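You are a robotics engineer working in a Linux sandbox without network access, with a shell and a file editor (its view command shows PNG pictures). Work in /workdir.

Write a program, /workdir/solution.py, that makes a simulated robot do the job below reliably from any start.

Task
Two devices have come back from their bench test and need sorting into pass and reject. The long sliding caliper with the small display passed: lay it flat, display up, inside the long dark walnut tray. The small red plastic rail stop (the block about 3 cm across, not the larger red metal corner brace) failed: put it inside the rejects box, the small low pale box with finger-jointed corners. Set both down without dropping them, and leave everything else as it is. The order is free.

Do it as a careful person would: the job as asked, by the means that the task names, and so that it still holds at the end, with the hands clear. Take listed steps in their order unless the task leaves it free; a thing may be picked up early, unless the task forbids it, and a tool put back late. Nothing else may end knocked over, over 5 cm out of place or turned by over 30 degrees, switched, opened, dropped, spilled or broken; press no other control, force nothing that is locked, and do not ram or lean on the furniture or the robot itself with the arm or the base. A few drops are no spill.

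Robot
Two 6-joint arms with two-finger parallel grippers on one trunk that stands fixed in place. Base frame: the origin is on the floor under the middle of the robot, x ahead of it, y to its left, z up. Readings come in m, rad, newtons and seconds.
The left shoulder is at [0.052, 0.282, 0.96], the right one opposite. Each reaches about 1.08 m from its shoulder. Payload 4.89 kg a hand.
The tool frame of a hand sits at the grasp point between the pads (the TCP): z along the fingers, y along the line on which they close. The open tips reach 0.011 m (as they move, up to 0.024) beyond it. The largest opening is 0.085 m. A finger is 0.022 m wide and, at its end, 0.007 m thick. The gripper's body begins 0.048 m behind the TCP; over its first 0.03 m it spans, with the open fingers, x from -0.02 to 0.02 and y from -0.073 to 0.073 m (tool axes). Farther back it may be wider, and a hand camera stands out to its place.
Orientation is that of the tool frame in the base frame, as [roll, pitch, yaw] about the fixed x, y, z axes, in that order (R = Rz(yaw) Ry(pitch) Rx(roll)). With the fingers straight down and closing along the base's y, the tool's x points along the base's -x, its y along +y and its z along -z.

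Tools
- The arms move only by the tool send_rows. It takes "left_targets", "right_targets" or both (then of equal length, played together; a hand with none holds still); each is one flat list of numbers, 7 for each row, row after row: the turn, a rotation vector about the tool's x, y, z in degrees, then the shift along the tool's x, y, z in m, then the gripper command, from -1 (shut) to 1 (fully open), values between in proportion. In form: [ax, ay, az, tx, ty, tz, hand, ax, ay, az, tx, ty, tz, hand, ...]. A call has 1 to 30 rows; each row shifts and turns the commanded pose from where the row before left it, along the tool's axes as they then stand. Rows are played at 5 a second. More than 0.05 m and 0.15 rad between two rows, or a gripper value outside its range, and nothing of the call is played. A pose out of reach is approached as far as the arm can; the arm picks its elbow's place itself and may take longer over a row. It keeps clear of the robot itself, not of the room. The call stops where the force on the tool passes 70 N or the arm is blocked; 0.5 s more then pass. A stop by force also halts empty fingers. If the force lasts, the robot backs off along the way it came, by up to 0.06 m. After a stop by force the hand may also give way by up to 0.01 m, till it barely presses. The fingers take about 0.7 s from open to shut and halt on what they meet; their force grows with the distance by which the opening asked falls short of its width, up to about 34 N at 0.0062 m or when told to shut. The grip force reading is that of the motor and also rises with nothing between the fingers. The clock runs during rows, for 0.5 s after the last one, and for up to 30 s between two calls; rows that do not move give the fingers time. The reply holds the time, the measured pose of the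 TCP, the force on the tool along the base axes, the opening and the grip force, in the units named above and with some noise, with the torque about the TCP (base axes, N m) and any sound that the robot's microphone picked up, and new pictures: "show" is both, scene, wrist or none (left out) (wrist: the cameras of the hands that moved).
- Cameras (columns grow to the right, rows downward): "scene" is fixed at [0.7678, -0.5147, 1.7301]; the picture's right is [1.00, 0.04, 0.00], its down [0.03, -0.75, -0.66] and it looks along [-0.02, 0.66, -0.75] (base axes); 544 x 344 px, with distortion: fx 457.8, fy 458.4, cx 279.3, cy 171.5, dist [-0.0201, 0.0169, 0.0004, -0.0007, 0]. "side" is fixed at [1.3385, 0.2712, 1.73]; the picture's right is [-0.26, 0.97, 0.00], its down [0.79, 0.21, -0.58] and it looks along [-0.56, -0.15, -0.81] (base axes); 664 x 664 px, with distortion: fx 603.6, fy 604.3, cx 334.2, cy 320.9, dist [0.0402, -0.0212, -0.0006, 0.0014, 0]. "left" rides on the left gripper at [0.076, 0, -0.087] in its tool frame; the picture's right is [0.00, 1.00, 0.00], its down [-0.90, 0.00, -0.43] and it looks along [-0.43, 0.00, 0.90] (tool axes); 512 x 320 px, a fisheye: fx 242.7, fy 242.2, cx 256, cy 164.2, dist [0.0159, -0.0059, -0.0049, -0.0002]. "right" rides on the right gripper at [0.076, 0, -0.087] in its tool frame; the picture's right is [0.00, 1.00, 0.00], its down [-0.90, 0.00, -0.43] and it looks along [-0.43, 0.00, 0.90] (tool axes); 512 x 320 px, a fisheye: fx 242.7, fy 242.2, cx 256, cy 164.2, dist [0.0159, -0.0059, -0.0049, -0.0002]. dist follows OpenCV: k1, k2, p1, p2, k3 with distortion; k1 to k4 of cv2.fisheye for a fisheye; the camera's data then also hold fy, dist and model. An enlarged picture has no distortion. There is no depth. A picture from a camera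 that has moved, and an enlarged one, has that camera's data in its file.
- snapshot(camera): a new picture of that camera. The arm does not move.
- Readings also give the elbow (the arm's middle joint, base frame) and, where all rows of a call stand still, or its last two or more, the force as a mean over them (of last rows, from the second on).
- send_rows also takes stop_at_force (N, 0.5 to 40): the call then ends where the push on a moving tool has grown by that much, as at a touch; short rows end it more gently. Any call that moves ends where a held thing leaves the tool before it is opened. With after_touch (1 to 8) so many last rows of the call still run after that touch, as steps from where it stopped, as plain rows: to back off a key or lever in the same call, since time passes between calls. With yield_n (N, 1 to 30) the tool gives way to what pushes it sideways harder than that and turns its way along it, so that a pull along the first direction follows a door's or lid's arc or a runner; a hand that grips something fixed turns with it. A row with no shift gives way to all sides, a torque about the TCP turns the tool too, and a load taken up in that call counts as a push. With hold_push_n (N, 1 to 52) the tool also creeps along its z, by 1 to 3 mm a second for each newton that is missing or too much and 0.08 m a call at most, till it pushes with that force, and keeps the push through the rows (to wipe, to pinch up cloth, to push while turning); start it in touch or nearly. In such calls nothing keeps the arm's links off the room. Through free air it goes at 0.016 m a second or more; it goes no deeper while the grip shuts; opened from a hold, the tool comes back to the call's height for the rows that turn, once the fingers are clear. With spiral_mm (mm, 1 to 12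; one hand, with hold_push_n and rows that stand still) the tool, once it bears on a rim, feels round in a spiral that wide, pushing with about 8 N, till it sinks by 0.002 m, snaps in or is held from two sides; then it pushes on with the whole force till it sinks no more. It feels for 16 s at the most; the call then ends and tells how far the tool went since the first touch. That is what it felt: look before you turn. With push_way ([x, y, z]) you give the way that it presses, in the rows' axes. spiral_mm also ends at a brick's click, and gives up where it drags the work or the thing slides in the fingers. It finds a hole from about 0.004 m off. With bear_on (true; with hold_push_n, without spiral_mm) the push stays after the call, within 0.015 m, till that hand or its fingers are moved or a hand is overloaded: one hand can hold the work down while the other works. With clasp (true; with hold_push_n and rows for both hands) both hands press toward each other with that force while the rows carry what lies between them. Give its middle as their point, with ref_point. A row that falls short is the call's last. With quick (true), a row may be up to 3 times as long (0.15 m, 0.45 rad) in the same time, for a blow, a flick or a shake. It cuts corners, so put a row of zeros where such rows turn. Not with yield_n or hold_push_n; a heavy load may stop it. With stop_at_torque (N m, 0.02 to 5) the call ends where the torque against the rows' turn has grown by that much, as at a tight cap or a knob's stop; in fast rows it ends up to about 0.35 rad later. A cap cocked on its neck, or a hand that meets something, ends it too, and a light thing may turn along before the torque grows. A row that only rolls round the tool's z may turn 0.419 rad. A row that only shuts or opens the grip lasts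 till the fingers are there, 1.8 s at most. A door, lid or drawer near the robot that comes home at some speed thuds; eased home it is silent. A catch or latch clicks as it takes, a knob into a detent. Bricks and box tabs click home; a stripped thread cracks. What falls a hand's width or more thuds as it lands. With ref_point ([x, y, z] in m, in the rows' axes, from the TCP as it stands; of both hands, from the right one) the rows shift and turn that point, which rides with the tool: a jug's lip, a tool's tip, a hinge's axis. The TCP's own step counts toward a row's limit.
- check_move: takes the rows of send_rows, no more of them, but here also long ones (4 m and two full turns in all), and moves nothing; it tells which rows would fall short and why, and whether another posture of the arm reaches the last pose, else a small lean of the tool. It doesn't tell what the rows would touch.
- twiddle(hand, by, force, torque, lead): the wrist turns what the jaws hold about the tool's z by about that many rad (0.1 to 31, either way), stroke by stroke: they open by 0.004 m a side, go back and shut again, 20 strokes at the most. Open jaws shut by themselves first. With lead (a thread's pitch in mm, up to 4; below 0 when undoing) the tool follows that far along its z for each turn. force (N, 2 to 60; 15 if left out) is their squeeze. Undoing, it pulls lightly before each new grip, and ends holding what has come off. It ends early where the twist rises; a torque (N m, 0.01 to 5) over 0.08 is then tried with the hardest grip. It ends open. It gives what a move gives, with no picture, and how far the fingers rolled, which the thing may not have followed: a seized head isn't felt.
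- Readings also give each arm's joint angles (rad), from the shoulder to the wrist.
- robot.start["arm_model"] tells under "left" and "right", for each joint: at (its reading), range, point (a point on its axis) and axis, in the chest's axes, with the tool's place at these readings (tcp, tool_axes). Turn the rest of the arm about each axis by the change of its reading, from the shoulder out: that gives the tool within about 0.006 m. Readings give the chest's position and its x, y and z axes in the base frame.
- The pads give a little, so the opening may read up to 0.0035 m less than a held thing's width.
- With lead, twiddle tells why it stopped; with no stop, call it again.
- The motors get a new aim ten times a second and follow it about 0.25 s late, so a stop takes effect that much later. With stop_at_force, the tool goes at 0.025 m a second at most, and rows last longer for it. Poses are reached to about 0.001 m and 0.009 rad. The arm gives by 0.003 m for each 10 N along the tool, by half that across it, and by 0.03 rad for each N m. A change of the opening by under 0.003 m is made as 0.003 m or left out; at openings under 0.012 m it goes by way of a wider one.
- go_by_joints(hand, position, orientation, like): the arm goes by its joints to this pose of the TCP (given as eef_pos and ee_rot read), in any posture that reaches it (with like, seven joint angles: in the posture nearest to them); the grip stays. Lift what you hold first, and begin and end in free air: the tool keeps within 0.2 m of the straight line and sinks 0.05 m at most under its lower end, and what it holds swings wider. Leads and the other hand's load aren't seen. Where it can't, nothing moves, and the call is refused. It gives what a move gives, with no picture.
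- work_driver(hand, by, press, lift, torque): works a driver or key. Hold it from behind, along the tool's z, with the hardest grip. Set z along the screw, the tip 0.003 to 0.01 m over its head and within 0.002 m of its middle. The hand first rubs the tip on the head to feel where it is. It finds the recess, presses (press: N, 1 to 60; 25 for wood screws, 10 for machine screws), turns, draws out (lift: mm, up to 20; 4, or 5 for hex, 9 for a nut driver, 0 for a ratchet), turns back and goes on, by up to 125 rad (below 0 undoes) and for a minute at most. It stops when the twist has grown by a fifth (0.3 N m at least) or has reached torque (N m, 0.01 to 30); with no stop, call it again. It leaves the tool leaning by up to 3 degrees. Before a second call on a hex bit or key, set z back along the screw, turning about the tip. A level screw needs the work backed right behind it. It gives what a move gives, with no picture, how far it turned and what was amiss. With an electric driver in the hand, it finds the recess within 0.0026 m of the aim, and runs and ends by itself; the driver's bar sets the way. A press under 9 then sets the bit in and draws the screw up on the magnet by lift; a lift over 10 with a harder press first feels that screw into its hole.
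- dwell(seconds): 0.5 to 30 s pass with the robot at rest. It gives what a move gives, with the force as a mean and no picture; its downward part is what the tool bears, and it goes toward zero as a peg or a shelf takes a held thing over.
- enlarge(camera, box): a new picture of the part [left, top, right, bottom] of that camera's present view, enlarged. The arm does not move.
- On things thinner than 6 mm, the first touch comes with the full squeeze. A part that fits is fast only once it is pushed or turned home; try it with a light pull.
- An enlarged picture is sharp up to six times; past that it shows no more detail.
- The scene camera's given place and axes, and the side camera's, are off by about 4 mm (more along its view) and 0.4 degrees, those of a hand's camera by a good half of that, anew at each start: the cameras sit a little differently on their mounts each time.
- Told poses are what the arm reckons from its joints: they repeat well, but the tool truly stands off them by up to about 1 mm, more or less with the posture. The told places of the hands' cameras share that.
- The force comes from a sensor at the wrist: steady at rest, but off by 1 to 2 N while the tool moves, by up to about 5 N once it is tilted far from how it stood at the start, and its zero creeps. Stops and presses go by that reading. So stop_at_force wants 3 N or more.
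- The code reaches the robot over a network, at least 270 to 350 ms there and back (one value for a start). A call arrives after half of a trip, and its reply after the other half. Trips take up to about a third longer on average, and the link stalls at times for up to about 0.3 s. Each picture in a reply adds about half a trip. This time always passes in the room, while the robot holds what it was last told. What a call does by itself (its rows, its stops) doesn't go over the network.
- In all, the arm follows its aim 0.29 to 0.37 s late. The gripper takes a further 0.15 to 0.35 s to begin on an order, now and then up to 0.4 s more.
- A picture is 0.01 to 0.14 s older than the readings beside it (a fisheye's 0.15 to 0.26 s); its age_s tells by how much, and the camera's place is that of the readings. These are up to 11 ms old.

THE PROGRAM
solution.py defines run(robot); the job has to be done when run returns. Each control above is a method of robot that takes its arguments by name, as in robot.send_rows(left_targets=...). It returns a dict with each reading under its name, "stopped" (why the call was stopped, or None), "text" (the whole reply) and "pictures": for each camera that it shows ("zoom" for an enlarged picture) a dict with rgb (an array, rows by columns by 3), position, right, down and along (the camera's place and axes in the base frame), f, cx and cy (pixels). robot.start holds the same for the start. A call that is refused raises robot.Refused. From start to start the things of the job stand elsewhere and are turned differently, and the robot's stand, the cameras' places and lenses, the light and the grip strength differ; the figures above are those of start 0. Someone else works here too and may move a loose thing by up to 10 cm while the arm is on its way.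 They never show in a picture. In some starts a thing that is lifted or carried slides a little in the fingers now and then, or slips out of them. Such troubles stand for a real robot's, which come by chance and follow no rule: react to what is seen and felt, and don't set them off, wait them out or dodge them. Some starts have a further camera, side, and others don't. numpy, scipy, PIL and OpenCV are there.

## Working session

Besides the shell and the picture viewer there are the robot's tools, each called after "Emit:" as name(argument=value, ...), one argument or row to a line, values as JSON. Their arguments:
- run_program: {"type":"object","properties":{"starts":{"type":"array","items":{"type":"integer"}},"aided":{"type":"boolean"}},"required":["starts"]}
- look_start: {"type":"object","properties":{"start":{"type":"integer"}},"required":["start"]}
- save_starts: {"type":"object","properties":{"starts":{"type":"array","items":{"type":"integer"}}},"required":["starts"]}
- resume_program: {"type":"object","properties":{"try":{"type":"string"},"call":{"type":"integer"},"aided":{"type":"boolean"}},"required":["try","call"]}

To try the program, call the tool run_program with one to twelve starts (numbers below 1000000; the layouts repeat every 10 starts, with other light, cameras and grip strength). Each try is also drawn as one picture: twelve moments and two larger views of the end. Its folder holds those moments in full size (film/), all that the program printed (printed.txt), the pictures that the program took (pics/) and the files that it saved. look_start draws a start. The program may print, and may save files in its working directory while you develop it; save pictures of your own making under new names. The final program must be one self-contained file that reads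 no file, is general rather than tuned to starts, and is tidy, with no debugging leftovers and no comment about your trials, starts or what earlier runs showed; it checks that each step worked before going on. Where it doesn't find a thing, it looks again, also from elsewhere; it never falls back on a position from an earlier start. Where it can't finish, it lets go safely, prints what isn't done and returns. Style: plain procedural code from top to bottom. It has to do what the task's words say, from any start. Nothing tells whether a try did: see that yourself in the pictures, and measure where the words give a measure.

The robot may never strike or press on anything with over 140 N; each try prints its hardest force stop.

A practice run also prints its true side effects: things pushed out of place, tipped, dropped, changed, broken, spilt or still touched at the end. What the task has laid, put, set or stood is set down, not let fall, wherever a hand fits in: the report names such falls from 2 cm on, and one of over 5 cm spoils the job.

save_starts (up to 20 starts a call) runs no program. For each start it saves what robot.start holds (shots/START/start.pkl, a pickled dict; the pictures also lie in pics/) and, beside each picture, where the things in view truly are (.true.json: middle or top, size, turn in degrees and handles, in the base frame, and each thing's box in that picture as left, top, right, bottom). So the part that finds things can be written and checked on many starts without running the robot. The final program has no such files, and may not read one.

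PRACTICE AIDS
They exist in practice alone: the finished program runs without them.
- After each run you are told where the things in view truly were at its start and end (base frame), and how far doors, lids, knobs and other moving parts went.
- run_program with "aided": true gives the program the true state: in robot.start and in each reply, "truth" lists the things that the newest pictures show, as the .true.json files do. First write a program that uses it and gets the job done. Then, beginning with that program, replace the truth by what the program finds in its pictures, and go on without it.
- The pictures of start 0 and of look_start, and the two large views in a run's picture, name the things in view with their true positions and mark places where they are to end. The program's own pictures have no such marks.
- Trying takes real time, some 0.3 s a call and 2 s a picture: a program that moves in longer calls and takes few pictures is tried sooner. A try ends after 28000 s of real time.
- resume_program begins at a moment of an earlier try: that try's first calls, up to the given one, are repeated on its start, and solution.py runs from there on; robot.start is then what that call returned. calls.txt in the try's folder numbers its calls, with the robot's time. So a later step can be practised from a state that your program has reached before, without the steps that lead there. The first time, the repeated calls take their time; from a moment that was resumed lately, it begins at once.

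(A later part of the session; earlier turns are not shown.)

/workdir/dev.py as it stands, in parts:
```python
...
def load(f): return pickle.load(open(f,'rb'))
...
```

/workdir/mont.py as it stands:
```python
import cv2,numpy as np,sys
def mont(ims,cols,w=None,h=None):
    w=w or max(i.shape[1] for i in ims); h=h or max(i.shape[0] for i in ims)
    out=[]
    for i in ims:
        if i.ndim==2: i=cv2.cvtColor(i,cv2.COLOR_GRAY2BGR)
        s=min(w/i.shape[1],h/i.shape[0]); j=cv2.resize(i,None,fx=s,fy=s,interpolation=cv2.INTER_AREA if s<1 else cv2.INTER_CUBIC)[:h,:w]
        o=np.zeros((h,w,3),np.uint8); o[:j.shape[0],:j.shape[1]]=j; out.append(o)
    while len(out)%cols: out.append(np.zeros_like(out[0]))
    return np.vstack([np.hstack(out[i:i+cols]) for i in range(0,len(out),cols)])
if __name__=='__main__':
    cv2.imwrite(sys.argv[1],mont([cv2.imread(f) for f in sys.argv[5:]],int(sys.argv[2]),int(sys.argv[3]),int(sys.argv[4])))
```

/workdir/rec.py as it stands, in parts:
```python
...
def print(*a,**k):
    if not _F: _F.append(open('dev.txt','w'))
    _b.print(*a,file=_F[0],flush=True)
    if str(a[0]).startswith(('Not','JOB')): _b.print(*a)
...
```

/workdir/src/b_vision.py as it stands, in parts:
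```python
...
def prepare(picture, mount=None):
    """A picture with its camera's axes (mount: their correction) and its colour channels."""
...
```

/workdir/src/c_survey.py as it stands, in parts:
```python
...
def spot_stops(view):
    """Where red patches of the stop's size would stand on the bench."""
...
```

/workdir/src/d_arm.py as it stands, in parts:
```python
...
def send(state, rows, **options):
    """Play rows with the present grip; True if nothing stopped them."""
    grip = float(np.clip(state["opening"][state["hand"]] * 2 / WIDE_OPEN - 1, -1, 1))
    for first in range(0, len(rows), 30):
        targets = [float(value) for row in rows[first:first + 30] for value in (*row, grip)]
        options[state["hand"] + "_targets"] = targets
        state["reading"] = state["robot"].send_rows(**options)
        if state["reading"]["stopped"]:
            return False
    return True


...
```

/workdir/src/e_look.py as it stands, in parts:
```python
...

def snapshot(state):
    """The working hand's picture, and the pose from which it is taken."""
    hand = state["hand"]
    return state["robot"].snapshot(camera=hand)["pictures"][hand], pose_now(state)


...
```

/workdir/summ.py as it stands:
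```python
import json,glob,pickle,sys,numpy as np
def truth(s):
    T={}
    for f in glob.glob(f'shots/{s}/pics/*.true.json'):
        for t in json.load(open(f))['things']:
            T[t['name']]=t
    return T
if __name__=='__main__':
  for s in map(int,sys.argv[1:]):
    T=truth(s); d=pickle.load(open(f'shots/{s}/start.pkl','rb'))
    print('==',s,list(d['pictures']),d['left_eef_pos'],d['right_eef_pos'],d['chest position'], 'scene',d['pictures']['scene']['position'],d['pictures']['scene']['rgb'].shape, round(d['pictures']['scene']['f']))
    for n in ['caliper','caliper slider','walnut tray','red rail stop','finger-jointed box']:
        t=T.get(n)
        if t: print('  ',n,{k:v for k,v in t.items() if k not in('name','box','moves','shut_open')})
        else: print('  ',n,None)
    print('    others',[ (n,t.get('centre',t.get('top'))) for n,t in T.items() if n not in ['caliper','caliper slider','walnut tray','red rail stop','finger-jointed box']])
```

View /workdir/v/end.png

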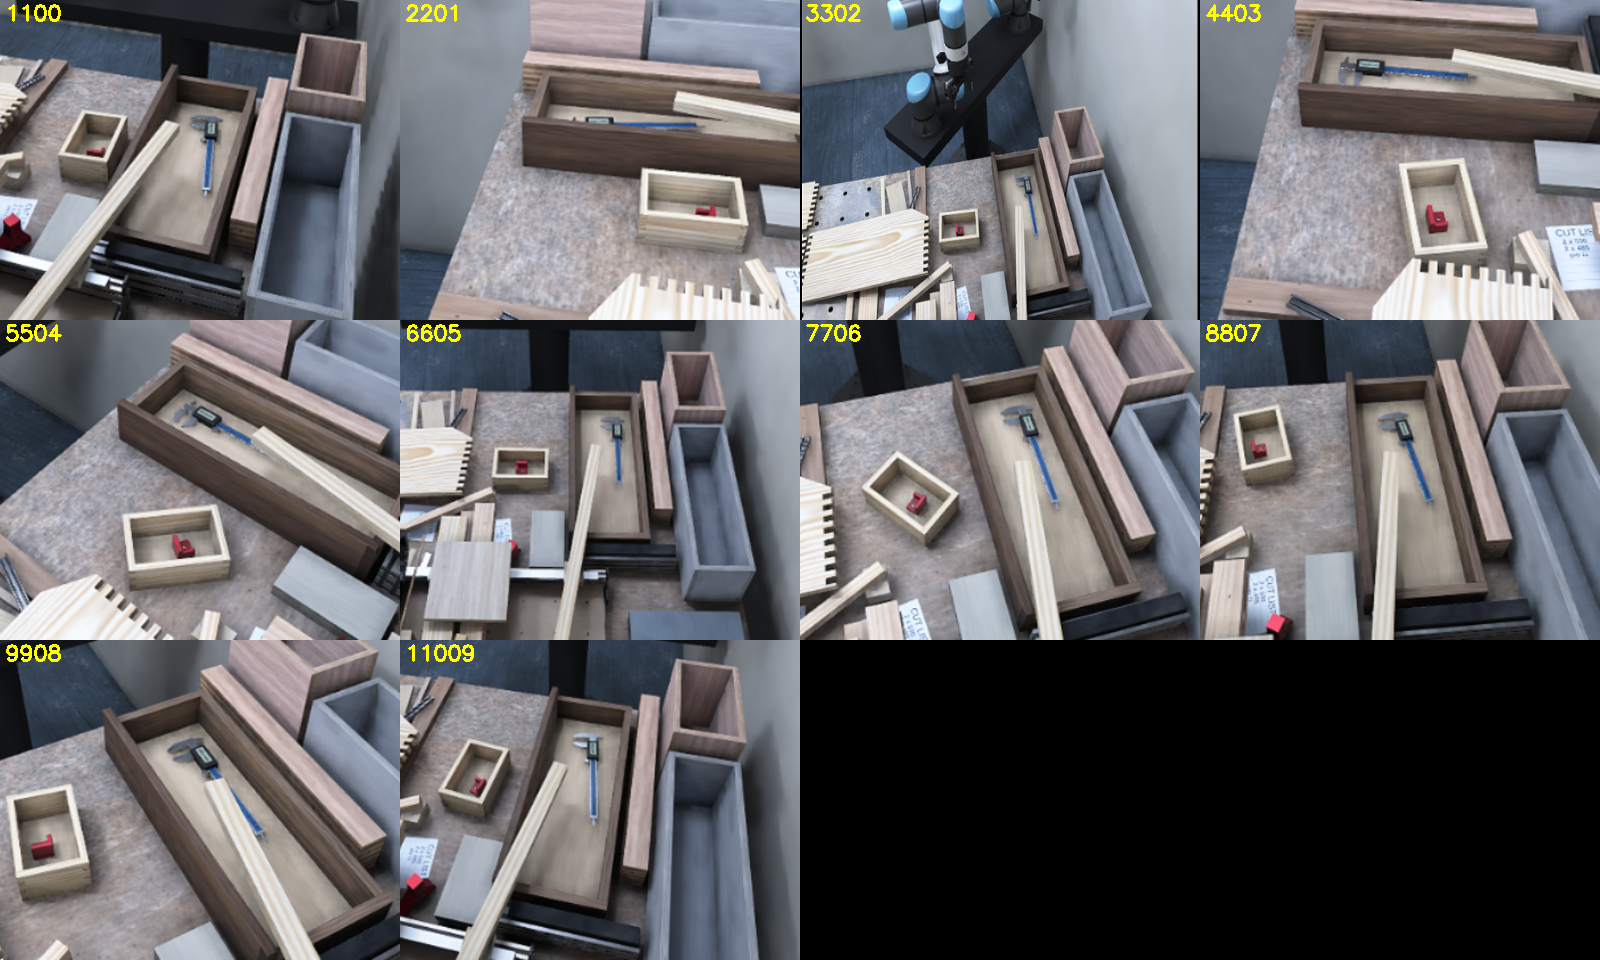

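```bash
cd /workdir; cat > t21.py <<'E'
from dev import *
rows=[]
def pic(f):
    j=json.load(open(f[:-3]+'json')); j={k:(np.array(v) if isinstance(v,list) else v) for k,v in j.items()}; j['rgb']=cv2.imread(f)[:,:,::-1]; return prepare(j)
for d in sys.argv[1:]:
    Z=sorted(glob.glob(d+'/pics/*zoom.png'))
    H=sorted(f for f in glob.glob(d+'/pics/*.png') if f[-8:] in('left.png','ight.png') and '/000_' not in f)
    def where(fs):
        s=[p for f in fs for p in spot_stops(pic(f))]
        g=max(([o for o in s if np.linalg.norm(o-p)<.02] for p in s),key=len,default=[]); return np.mean(g,0)[:2].round(3) if g else None
    print(d.split('/')[-1],len(Z),'zooms',*( ['first survey',where(H[:8]),'second',where(H[9:17])] if len(Z)>1 else []))
    if len(Z)>1: rows.append(np.vstack([cv2.resize(cv2.imread(z),(200,200)) for z in Z[:2]]))
if rows: cv2.imwrite('v/z.png',np.hstack(rows))
E
python3 t21.py runs/013_*
```

```text
013_start1100 2 zooms first survey [ 0.678 -0.051] second [ 0.632 -0.107]
013_start11009 1 zooms
013_start2201 2 zooms first survey [ 0.639 -0.034] second [0.683 0.011]
013_start3302 1 zooms
013_start4403 2 zooms first survey [ 0.796 -0.044] second [ 0.764 -0.006]
013_start5504 1 zooms
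013_start6605 2 zooms first survey [ 0.819 -0.096] second [ 0.817 -0.035]
013_start7706 1 zooms
013_start8807 1 zooms
013_start9908 1 zooms
```

View /workdir/v/z.png

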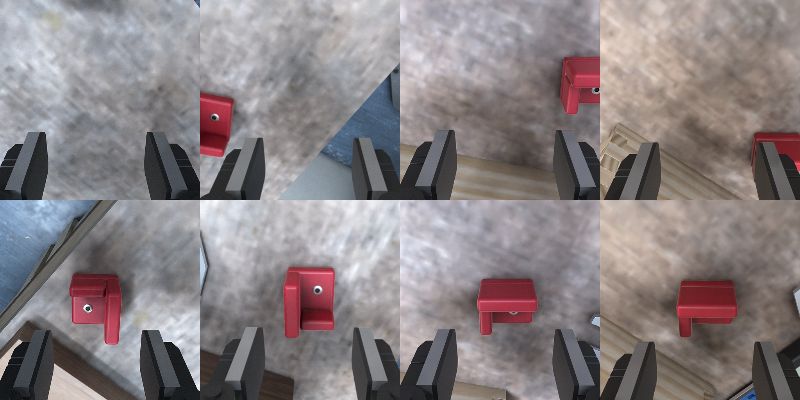

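Emit:
run_program(
  starts=[314150,271821,161802,141423,577214,693145,230256,866027,447218,999989,123456,765431],
)

```text
start 314150: the program ran to its end; ended at 234 s after 80 calls; force stops 0; side effects: none; picture: runs/014_start314150/film.png
truly, at the start (base frame, m): caliper middle [0.858, 0.088, 0.863], turned 0.0 degrees; walnut tray middle [0.908, 0.232, 0.909], turned 0.0 degrees; red rail stop middle [0.676, -0.057, 0.875], turned -45.0 degrees; finger-jointed box top [0.91, 0.038, 0.865], turned -176.0 degrees; small plywood box middle [0.735, 0.475, 0.96], turned 0.0 degrees; thin lath middle [0.714, -0.222, 0.866], turned 5.0 degrees; inner runner rail middle [0.795, -0.22, 0.89], slid to 0.0 (shut 0.0, open 0.14); drawer runner middle [0.796, -0.22, 0.89], turned -21.0 degrees; spruce slat middle [0.752, -0.27, 0.865], turned 13.0 degrees; stained rail middle [0.802, -0.178, 0.871], turned 0.0 degrees; plywood beam middle [0.845, 0.372, 0.897], turned 0.0 degrees; tapered strip middle [0.758, -0.33, 0.869], turned 6.0 degrees; caliper slider middle [0.796, 0.098, 0.868], slid to 0.016 (shut 0.0, open 0.135); squat block middle [0.885, -0.25, 0.873], turned 90.0 degrees
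truly, at the end (base frame, m): caliper middle [0.835, 0.25, 0.87], turned 9.0 degrees; walnut tray middle [0.908, 0.232, 0.909], turned 0.0 degrees; red rail stop middle [0.922, 0.033, 0.88], turned -5.0 degrees; finger-jointed box top [0.91, 0.038, 0.865], turned -176.0 degrees; small plywood box middle [0.735, 0.475, 0.96], turned 0.0 degrees; thin lath middle [0.714, -0.222, 0.866], turned 5.0 degrees; caliper slider middle [0.773, 0.25, 0.874], slid to 0.0163 (shut 0.0, open 0.135)
truly, parts that move: inner runner rail slides from 0 (shut) to 140 (open) mm: 0 at the start, 0 to 0 on the way, 0 at the end; caliper slider slides from 0 (shut) to 135 (open) mm: 16 at the start, 16 to 16.4 on the way, 16.3 at the end

start 271821: the program ran to its end; ended at 247 s after 82 calls; force stops 0; side effects: none; picture: runs/014_start271821/film.png
truly, at the start (base frame, m): caliper middle [0.858, 0.038, 0.863], turned 0.0 degrees; walnut tray middle [0.908, 0.182, 0.909], turned 0.0 degrees; red rail stop middle [0.635, -0.036, 0.875], turned -58.0 degrees; finger-jointed box top [0.938, -0.008, 0.865], turned -179.0 degrees; small plywood box middle [0.735, 0.425, 0.96], turned 0.0 degrees; plywood beam middle [0.845, 0.322, 0.897], turned 0.0 degrees; thin lath middle [0.714, -0.272, 0.866], turned 5.0 degrees; inner runner rail middle [0.795, -0.27, 0.89], slid to 0.0 (shut 0.0, open 0.14); drawer runner middle [0.796, -0.27, 0.89], turned -21.0 degrees; stained rail middle [0.802, -0.228, 0.871], turned 0.0 degrees; spruce slat middle [0.752, -0.32, 0.865], turned 13.0 degrees; caliper slider middle [0.796, 0.048, 0.868], slid to 0.016 (shut 0.0, open 0.135); tapered strip middle [0.758, -0.38, 0.869], turned 6.0 degrees
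truly, at the end (base frame, m): caliper middle [0.841, 0.202, 0.87], turned 9.0 degrees; walnut tray middle [0.908, 0.182, 0.909], turned 0.0 degrees; red rail stop middle [0.958, -0.005, 0.88], turned -103.0 degrees; finger-jointed box top [0.938, -0.008, 0.865], turned -179.0 degrees; small plywood box middle [0.735, 0.425, 0.96], turned 0.0 degrees; thin lath middle [0.714, -0.272, 0.866], turned 5.0 degrees
truly, parts that move: inner runner rail slides from 0 (shut) to 140 (open) mm: 0 at the start, 0 to 0 on the way, 0 at the end; caliper slider slides from 0 (shut) to 135 (open) mm: 16 at the start, 15.9 to 16 on the way, 15.9 at the end

start 161802: the program ran to its end; ended at 230 s after 79 calls; force stops 0; side effects: none; picture: runs/014_start161802/film.png
truly, at the start (base frame, m): caliper middle [0.598, -0.615, 0.863], turned -45.0 degrees; walnut tray middle [0.736, -0.548, 0.909], turned -45.0 degrees; red rail stop middle [0.362, -0.547, 0.875], turned 161.0 degrees; finger-jointed box top [0.541, -0.72, 0.865], turned -139.0 degrees; caliper slider middle [0.561, -0.564, 0.868], slid to 0.016 (shut 0.0, open 0.135); thin lath middle [0.278, -0.732, 0.866], turned -40.0 degrees; stained rail middle [0.372, -0.764, 0.871], turned -45.0 degrees
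truly, at the end (base frame, m): caliper middle [0.687, -0.499, 0.87], turned -35.0 degrees; walnut tray middle [0.736, -0.548, 0.909], turned -45.0 degrees; red rail stop middle [0.536, -0.715, 0.88], turned 131.0 degrees; finger-jointed box top [0.541, -0.72, 0.865], turned -139.0 degrees; thin lath middle [0.278, -0.732, 0.866], turned -40.0 degrees; stained rail middle [0.372, -0.764, 0.871], turned -45.0 degrees
truly, parts that move: caliper slider slides from 0 (shut) to 135 (open) mm: 16 at the start, 16 to 16 on the way, 16 at the end; inner runner rail slides from 0 (shut) to 140 (open) mm: 0 at the start, 0 to 0 on the way, 0 at the end

start 141423: the program ran to its end; ended at 297 s after 102 calls; force stops 0; side effects: none; picture: runs/014_start141423/film.png
truly, at the start (base frame, m): caliper middle [0.858, 0.088, 0.863], turned 0.0 degrees; walnut tray middle [0.908, 0.232, 0.909], turned 0.0 degrees; red rail stop middle [0.796, -0.04, 0.875], turned 114.0 degrees; small plywood box middle [0.735, 0.475, 0.96], turned 0.0 degrees; plywood beam middle [0.845, 0.372, 0.897], turned 0.0 degrees; thin lath middle [0.714, -0.222, 0.866], turned 5.0 degrees
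truly, at the end (base frame, m): caliper middle [0.833, 0.259, 0.87], turned -1.0 degrees; walnut tray middle [0.908, 0.232, 0.909], turned 0.0 degrees; red rail stop middle [0.893, -0.035, 0.88], turned 103.0 degrees; finger-jointed box top [0.896, -0.035, 0.865], turned -79.0 degrees; small plywood box middle [0.735, 0.475, 0.96], turned 0.0 degrees
truly, parts that move: caliper slider slides from 0 (shut) to 135 (open) mm: 16 at the start, 16 to 16 on the way, 16 at the end; inner runner rail slides from 0 (shut) to 140 (open) mm: 0 at the start, 0 to 0 on the way, 0 at the end

start 577214: the program ran to its end; ended at 241 s after 82 calls; force stops 0; side effects: none; picture: runs/014_start577214/film.png
truly, at the start (base frame, m): caliper middle [0.858, 0.088, 0.863], turned 0.0 degrees; walnut tray middle [0.908, 0.232, 0.909], turned 0.0 degrees; red rail stop middle [0.766, -0.049, 0.875], turned -140.0 degrees; finger-jointed box top [0.897, -0.006, 0.865], turned 46.0 degrees; small plywood box middle [0.735, 0.475, 0.96], turned 0.0 degrees; thin lath middle [0.714, -0.222, 0.866], turned 5.0 degrees; inner runner rail middle [0.795, -0.22, 0.89], slid to 0.0 (shut 0.0, open 0.14); drawer runner middle [0.796, -0.22, 0.89], turned -21.0 degrees; spruce slat middle [0.752, -0.27, 0.865], turned 13.0 degrees; plywood beam middle [0.845, 0.372, 0.897], turned 0.0 degrees; stained rail middle [0.802, -0.178, 0.871], turned 0.0 degrees; caliper slider middle [0.796, 0.098, 0.868], slid to 0.016 (shut 0.0, open 0.135); tapered strip middle [0.758, -0.33, 0.869], turned 6.0 degrees; squat block middle [0.885, -0.25, 0.873], turned 90.0 degrees; finger-jointed box middle [0.897, -0.006, 0.89], turned 46.0 degrees
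truly, at the end (base frame, m): caliper middle [0.838, 0.25, 0.869], turned 8.0 degrees; walnut tray middle [0.908, 0.232, 0.909], turned 0.0 degrees; red rail stop middle [0.904, 0.008, 0.88], turned 146.0 degrees; finger-jointed box top [0.897, -0.006, 0.865], turned 46.0 degrees; small plywood box middle [0.735, 0.475, 0.96], turned 0.0 degrees; thin lath middle [0.714, -0.222, 0.866], turned 5.0 degrees; caliper slider middle [0.776, 0.251, 0.874], slid to 0.0158 (shut 0.0, open 0.135); spruce slat middle [0.752, -0.27, 0.865], turned 13.0 degrees
truly, parts that move: inner runner rail slides from 0 (shut) to 140 (open) mm: 0 at the start, 0 to 0 on the way, 0 at the end; caliper slider slides from 0 (shut) to 135 (open) mm: 16 at the start, 15.8 to 16 on the way, 15.8 at the end

start 693145: the program ran to its end; ended at 226 s after 80 calls; force stops 0; side effects: none; picture: runs/014_start693145/film.png
truly, at the start (base frame, m): caliper middle [0.858, 0.038, 0.863], turned 0.0 degrees; walnut tray middle [0.908, 0.182, 0.909], turned 0.0 degrees; red rail stop middle [0.817, -0.093, 0.875], turned 133.0 degrees; finger-jointed box top [0.92, -0.05, 0.865], turned 90.0 degrees; small plywood box middle [0.735, 0.425, 0.96], turned 0.0 degrees; thin lath middle [0.714, -0.272, 0.866], turned 5.0 degrees; plywood beam middle [0.845, 0.322, 0.897], turned 0.0 degrees; spruce slat middle [0.752, -0.32, 0.865], turned 13.0 degrees; inner runner rail middle [0.795, -0.27, 0.89], slid to 0.0 (shut 0.0, open 0.14); drawer runner middle [0.796, -0.27, 0.89], turned -21.0 degrees; stained rail middle [0.802, -0.228, 0.871], turned 0.0 degrees
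truly, at the end (base frame, m): caliper middle [0.832, 0.208, 0.87], turned -1.0 degrees; walnut tray middle [0.908, 0.182, 0.909], turned 0.0 degrees; red rail stop middle [0.913, -0.051, 0.88], turned 90.0 degrees; finger-jointed box top [0.92, -0.05, 0.865], turned 90.0 degrees; small plywood box middle [0.735, 0.425, 0.96], turned 0.0 degrees; thin lath middle [0.714, -0.272, 0.866], turned 5.0 degrees
truly, parts that move: inner runner rail slides from 0 (shut) to 140 (open) mm: 0 at the start, 0 to 0 on the way, 0 at the end; caliper slider slides from 0 (shut) to 135 (open) mm: 16 at the start, 16 to 16 on the way, 16 at the end

start 230256: the program ran to its end; ended at 244 s after 81 calls; force stops 0; side effects: none; picture: runs/014_start230256/film.png
truly, at the start (base frame, m): caliper middle [0.858, 0.088, 0.863], turned 0.0 degrees; walnut tray middle [0.908, 0.232, 0.909], turned 0.0 degrees; red rail stop middle [0.705, 0.096, 0.875], turned -60.0 degrees; finger-jointed box top [0.884, 0.001, 0.865], turned -141.0 degrees; small plywood box middle [0.735, 0.475, 0.96], turned 0.0 degrees; plywood beam middle [0.845, 0.372, 0.897], turned 0.0 degrees; caliper slider middle [0.796, 0.098, 0.868], slid to 0.016 (shut 0.0, open 0.135); thin lath middle [0.714, -0.222, 0.866], turned 5.0 degrees
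truly, at the end (base frame, m): caliper middle [0.833, 0.258, 0.87], turned -1.0 degrees; walnut tray middle [0.908, 0.232, 0.909], turned 0.0 degrees; red rail stop middle [0.891, 0.015, 0.88], turned -60.0 degrees; finger-jointed box top [0.884, 0.001, 0.865], turned -141.0 degrees; small plywood box middle [0.735, 0.475, 0.96], turned 0.0 degrees; caliper slider middle [0.772, 0.27, 0.874], slid to 0.016 (shut 0.0, open 0.135)
truly, parts that move: caliper slider slides from 0 (shut) to 135 (open) mm: 16 at the start, 16 to 16 on the way, 16 at the end; inner runner rail slides from 0 (shut) to 140 (open) mm: 0 at the start, 0 to 0 on the way, 0 at the end

start 866027: the program ran to its end; ended at 351 s after 118 calls; force stops 0; side effects: none; picture: runs/014_start866027/film.png
truly, at the start (base frame, m): caliper middle [0.858, 0.088, 0.863], turned 0.0 degrees; walnut tray middle [0.908, 0.232, 0.909], turned 0.0 degrees; red rail stop middle [0.652, 0.067, 0.875], turned -164.0 degrees; finger-jointed box top [0.8, -0.052, 0.865], turned 12.0 degrees; small plywood box middle [0.735, 0.475, 0.96], turned 0.0 degrees; plywood beam middle [0.845, 0.372, 0.897], turned 0.0 degrees; thin lath middle [0.714, -0.222, 0.866], turned 5.0 degrees; inner runner rail middle [0.795, -0.22, 0.89], slid to 0.0 (shut 0.0, open 0.14); finger-jointed box middle [0.8, -0.052, 0.89], turned 12.0 degrees; drawer runner middle [0.796, -0.22, 0.89], turned -21.0 degrees; spruce slat middle [0.752, -0.27, 0.865], turned 13.0 degrees; stained rail middle [0.802, -0.178, 0.871], turned 0.0 degrees; caliper slider middle [0.796, 0.098, 0.868], slid to 0.016 (shut 0.0, open 0.135); tapered strip middle [0.758, -0.33, 0.869], turned 6.0 degrees
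truly, at the end (base frame, m): caliper middle [0.833, 0.259, 0.87], turned -1.0 degrees; walnut tray middle [0.908, 0.232, 0.909], turned 0.0 degrees; red rail stop middle [0.798, -0.043, 0.88], turned -78.0 degrees; finger-jointed box top [0.8, -0.052, 0.865], turned 12.0 degrees; small plywood box middle [0.735, 0.475, 0.96], turned 0.0 degrees; thin lath middle [0.714, -0.222, 0.866], turned 5.0 degrees; caliper slider middle [0.771, 0.27, 0.874], slid to 0.016 (shut 0.0, open 0.135)
truly, parts that move: inner runner rail slides from 0 (shut) to 140 (open) mm: 0 at the start, 0 to 0 on the way, 0 at the end; caliper slider slides from 0 (shut) to 135 (open) mm: 16 at the start, 16 to 16 on the way, 16 at the end

start 447218: the program ran to its end; ended at 241 s after 81 calls; force stops 0; side effects: none; picture: runs/014_start447218/film.png
truly, at the start (base frame, m): caliper middle [0.858, 0.038, 0.863], turned 0.0 degrees; walnut tray middle [0.908, 0.182, 0.909], turned 0.0 degrees; red rail stop middle [0.708, -0.007, 0.875], turned -16.0 degrees; finger-jointed box top [0.828, -0.08, 0.865], turned 168.0 degrees; small plywood box middle [0.735, 0.425, 0.96], turned 0.0 degrees; thin lath middle [0.714, -0.272, 0.866], turned 5.0 degrees; inner runner rail middle [0.795, -0.27, 0.89], slid to 0.0 (shut 0.0, open 0.14); drawer runner middle [0.796, -0.27, 0.89], turned -21.0 degrees; plywood beam middle [0.845, 0.322, 0.897], turned 0.0 degrees; spruce slat middle [0.752, -0.32, 0.865], turned 13.0 degrees; stained rail middle [0.802, -0.228, 0.871], turned 0.0 degrees; finger-jointed box middle [0.828, -0.08, 0.89], turned 168.0 degrees
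truly, at the end (base frame, m): caliper middle [0.84, 0.208, 0.87], turned -1.0 degrees; walnut tray middle [0.908, 0.182, 0.909], turned 0.0 degrees; red rail stop middle [0.826, -0.09, 0.88], turned -102.0 degrees; finger-jointed box top [0.828, -0.08, 0.865], turned 168.0 degrees; small plywood box middle [0.735, 0.425, 0.96], turned 0.0 degrees; thin lath middle [0.714, -0.272, 0.866], turned 5.0 degrees
truly, parts that move: inner runner rail slides from 0 (shut) to 140 (open) mm: 0 at the start, 0 to 0 on the way, 0 at the end; caliper slider slides from 0 (shut) to 135 (open) mm: 16 at the start, 16 to 16.2 on the way, 16.2 at the end

start 999989: the program ran to its end; ended at 238 s after 81 calls; force stops 0; side effects: none; picture: runs/014_start999989/film.png
truly, at the start (base frame, m): caliper middle [0.908, 0.038, 0.863], turned 0.0 degrees; walnut tray middle [0.958, 0.182, 0.909], turned 0.0 degrees; red rail stop middle [0.814, -0.035, 0.875], turned -38.0 degrees; finger-jointed box top [0.964, -0.035, 0.865], turned 174.0 degrees; thin lath middle [0.764, -0.272, 0.866], turned 5.0 degrees; spruce slat middle [0.802, -0.32, 0.865], turned 13.0 degrees; inner runner rail middle [0.845, -0.27, 0.89], slid to 0.0 (shut 0.0, open 0.14); drawer runner middle [0.846, -0.27, 0.89], turned -21.0 degrees; stained rail middle [0.852, -0.228, 0.871], turned 0.0 degrees; tapered strip middle [0.808, -0.38, 0.869], turned 6.0 degrees; small plywood box middle [0.785, 0.425, 0.96], turned 0.0 degrees
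truly, at the end (base frame, m): caliper middle [0.892, 0.203, 0.869], turned 10.0 degrees; walnut tray middle [0.958, 0.182, 0.909], turned 0.0 degrees; red rail stop middle [0.978, -0.028, 0.88], turned -106.0 degrees; finger-jointed box top [0.964, -0.035, 0.865], turned 174.0 degrees; thin lath middle [0.764, -0.272, 0.866], turned 5.0 degrees
truly, parts that move: inner runner rail slides from 0 (shut) to 140 (open) mm: 0 at the start, 0 to 0 on the way, 0 at the end; caliper slider slides from 0 (shut) to 135 (open) mm: 16 at the start, 16 to 16 on the way, 16 at the end

start 123456: the program ran to its end; ended at 287 s after 101 calls; force stops 0; side effects: none; picture: runs/014_start123456/film.png
truly, at the start (base frame, m): caliper middle [0.858, 0.088, 0.863], turned 0.0 degrees; walnut tray middle [0.908, 0.232, 0.909], turned 0.0 degrees; red rail stop middle [0.705, 0.096, 0.875], turned -60.0 degrees; finger-jointed box top [0.884, 0.001, 0.865], turned -141.0 degrees; small plywood box middle [0.735, 0.475, 0.96], turned 0.0 degrees; thin lath middle [0.714, -0.222, 0.866], turned 5.0 degrees; spruce slat middle [0.752, -0.27, 0.865], turned 13.0 degrees; inner runner rail middle [0.795, -0.22, 0.89], slid to 0.0 (shut 0.0, open 0.14); drawer runner middle [0.796, -0.22, 0.89], turned -21.0 degrees; plywood beam middle [0.845, 0.372, 0.897], turned 0.0 degrees; stained rail middle [0.802, -0.178, 0.871], turned 0.0 degrees; caliper slider middle [0.796, 0.098, 0.868], slid to 0.016 (shut 0.0, open 0.135); tapered strip middle [0.758, -0.33, 0.869], turned 6.0 degrees
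truly, at the end (base frame, m): caliper middle [0.837, 0.252, 0.87], turned 9.0 degrees; walnut tray middle [0.908, 0.232, 0.909], turned 0.0 degrees; red rail stop middle [0.882, 0.006, 0.88], turned -51.0 degrees; finger-jointed box top [0.884, 0.001, 0.865], turned -141.0 degrees; small plywood box middle [0.735, 0.475, 0.96], turned 0.0 degrees; thin lath middle [0.714, -0.222, 0.866], turned 5.0 degrees
truly, parts that move: inner runner rail slides from 0 (shut) to 140 (open) mm: 0 at the start, 0 to 0 on the way, 0 at the end; caliper slider slides from 0 (shut) to 135 (open) mm: 16 at the start, 16 to 16.1 on the way, 16.1 at the end

start 765431: the program ran to its end; ended at 250 s after 82 calls; force stops 0; side effects: none; picture: runs/014_start765431/film.png
truly, at the start (base frame, m): caliper middle [0.858, 0.038, 0.863], turned 0.0 degrees; walnut tray middle [0.908, 0.182, 0.909], turned 0.0 degrees; red rail stop middle [0.635, -0.036, 0.875], turned -58.0 degrees; finger-jointed box top [0.938, -0.008, 0.865], turned -179.0 degrees; small plywood box middle [0.735, 0.425, 0.96], turned 0.0 degrees; thin lath middle [0.714, -0.272, 0.866], turned 5.0 degrees; inner runner rail middle [0.795, -0.27, 0.89], slid to 0.0 (shut 0.0, open 0.14); spruce slat middle [0.752, -0.32, 0.865], turned 13.0 degrees; drawer runner middle [0.796, -0.27, 0.89], turned -21.0 degrees; stained rail middle [0.802, -0.228, 0.871], turned 0.0 degrees; plywood beam middle [0.845, 0.322, 0.897], turned 0.0 degrees
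truly, at the end (base frame, m): caliper middle [0.836, 0.201, 0.869], turned 9.0 degrees; walnut tray middle [0.908, 0.182, 0.909], turned 0.0 degrees; red rail stop middle [0.962, -0.013, 0.88], turned -93.0 degrees; finger-jointed box top [0.938, -0.008, 0.865], turned -179.0 degrees; small plywood box middle [0.735, 0.425, 0.96], turned 0.0 degrees; thin lath middle [0.714, -0.272, 0.866], turned 5.0 degrees; caliper slider middle [0.774, 0.201, 0.874], slid to 0.0159 (shut 0.0, open 0.135)
truly, parts that move: inner runner rail slides from 0 (shut) to 140 (open) mm: 0 at the start, 0 to 0 on the way, 0 at the end; caliper slider slides from 0 (shut) to 135 (open) mm: 16 at the start, 15.9 to 16 on the way, 15.9 at the end
```

```bash
cd /workdir; cat runs/014_*/printed.txt; python3 t21.py runs/014_*; awk '{printf "%s:%s ", $1, $4}' runs/014_start866027/calls.txt | sed 's/send_rows/m/g; s/snapshot/S/g; s/enlarge/Z/g'; echo; python3 - <<'E'
import glob,cv2,numpy as np
ims=[]
for d in sorted(glob.glob('runs/014_*'),key=lambda d:int(d.split('start')[1])):
    f=sorted(glob.glob(d+'/film/*.png'))[-1]; im=cv2.imread(f); 
    h,w=im.shape[:2]; c=im[int(h*.25):,int(w*.25):int(w*.85)]
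    c=cv2.resize(c,(400,310),interpolation=cv2.INTER_CUBIC); cv2.putText(c,d.split('start')[1],(5,20),0,0.7,(0,255,255),2); ims.append(c)
cv2.imwrite('v/end.png',np.vstack([np.hstack(ims[i:i+4]) for i in (0,4,8)]))
E
```

```text
014_start123456 2 zooms first survey [0.705 0.097] second [0.647 0.035]
014_start141423 2 zooms first survey [ 0.796 -0.044] second [ 0.709 -0.011]
014_start161802 1 zooms
014_start230256 1 zooms
014_start271821 1 zooms
014_start314150 1 zooms
014_start447218 1 zooms
014_start577214 1 zooms
014_start693145 1 zooms
014_start765431 1 zooms
014_start866027 2 zooms first survey [0.653 0.066] second [0.632 0.16 ]
014_start999989 1 zooms
1:m 2:S 3:m 4:m 5:S 6:m 7:S 8:m 9:S 10:m 11:S 12:m 13:S 14:m 15:S 16:m 17:S 18:m 19:S 20:m 21:m 22:S 23:Z 24:m 25:m 26:S 27:m 28:S 29:m 30:S 31:m 32:S 33:m 34:S 35:m 36:S 37:m 38:S 39:m 40:S 41:m 42:m 43:S 44:m 45:S 46:m 47:S 48:m 49:S 50:m 51:S 52:m 53:S 54:m 55:S 56:m 57:S 58:m 59:m 60:S 61:Z 62:m 63:m 64:m 65:m 66:m 67:m 68:S 69:m 70:m 71:m 72:m 73:m 74:m 75:S 76:S 77:m 78:S 79:m 80:S 81:m 82:S 83:m 84:S 85:m 86:S 87:m 88:S 89:m 90:S 91:m 92:S 93:m 94:m 95:S 96:m 97:m 98:m 99:m 100:m 101:m 102:m 103:m 104:m 105:m 106:m 107:m 108:m 109:m 110:S 111:S 112:m 113:S 114:S 115:m 116:S 117:S 118:m 
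```

View /workdir/v/end.png

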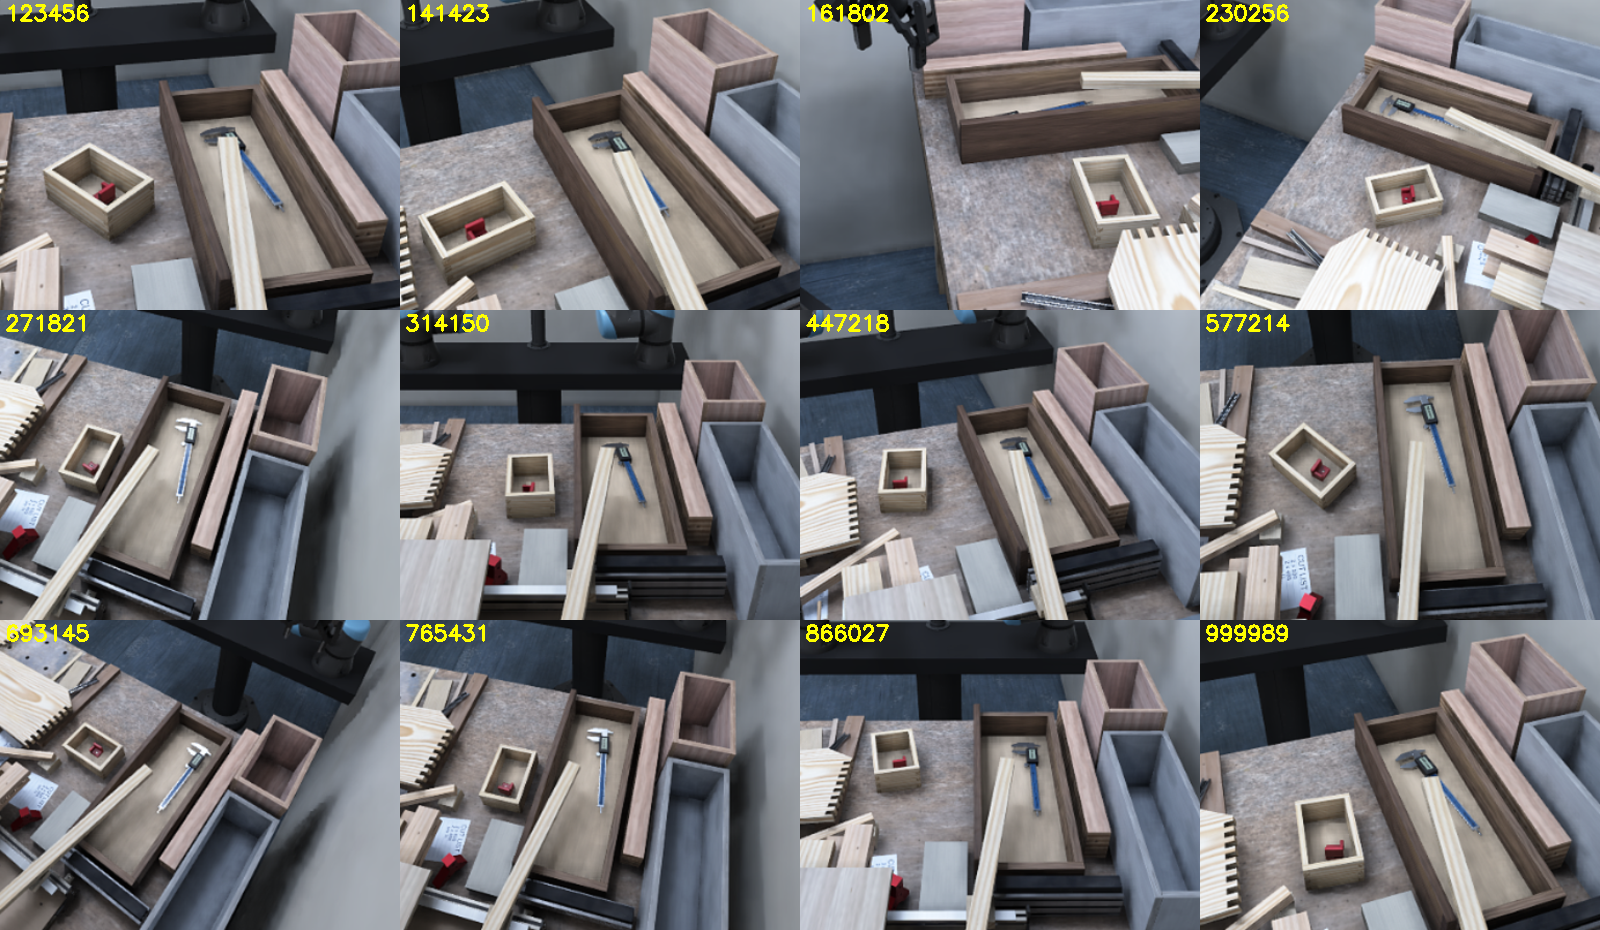

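```bash
cd /workdir; ls runs/014_start866027/pics | grep png | sed -n 5,34p | tr '\n' ' '; python3 - <<'E'
import glob,cv2,numpy as np
ims=[]
for d in ('runs/014_start161802','runs/013_start2201'):
    H=sorted(glob.glob(d+'/pics/*.png')); ims.append(cv2.imread(H[-3]))
Z=sorted(glob.glob('runs/014_start866027/pics/*zoom.png'))
ims+=[cv2.resize(cv2.imread(z),(320,320)) for z in Z]
cv2.imwrite('v/z.png',np.hstack(ims))
E
cmp solution.py runs/014_start866027/solution.py && cmp solution.py runs/013_start1100/solution.py && echo same
```

```text
002_scene.png 006_right.png 009_right.png 011_right.png 014_right.png 016_right.png 019_right.png 021_right.png 024_right.png 029_right.png 030_zoom.png 034_right.png 036_right.png 039_right.png 041_right.png 044_right.png 046_right.png 049_right.png 051_right.png 055_left.png 058_left.png 060_left.png 063_left.png 065_left.png 067_left.png 070_left.png 072_left.png 076_left.png 077_zoom.png 087_left.png same
```

View /workdir/v/z.png

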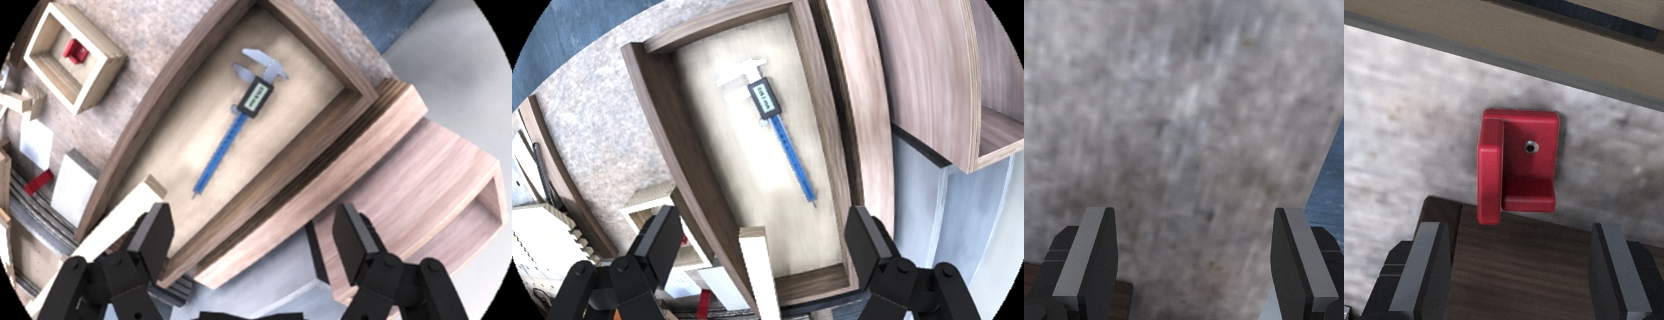

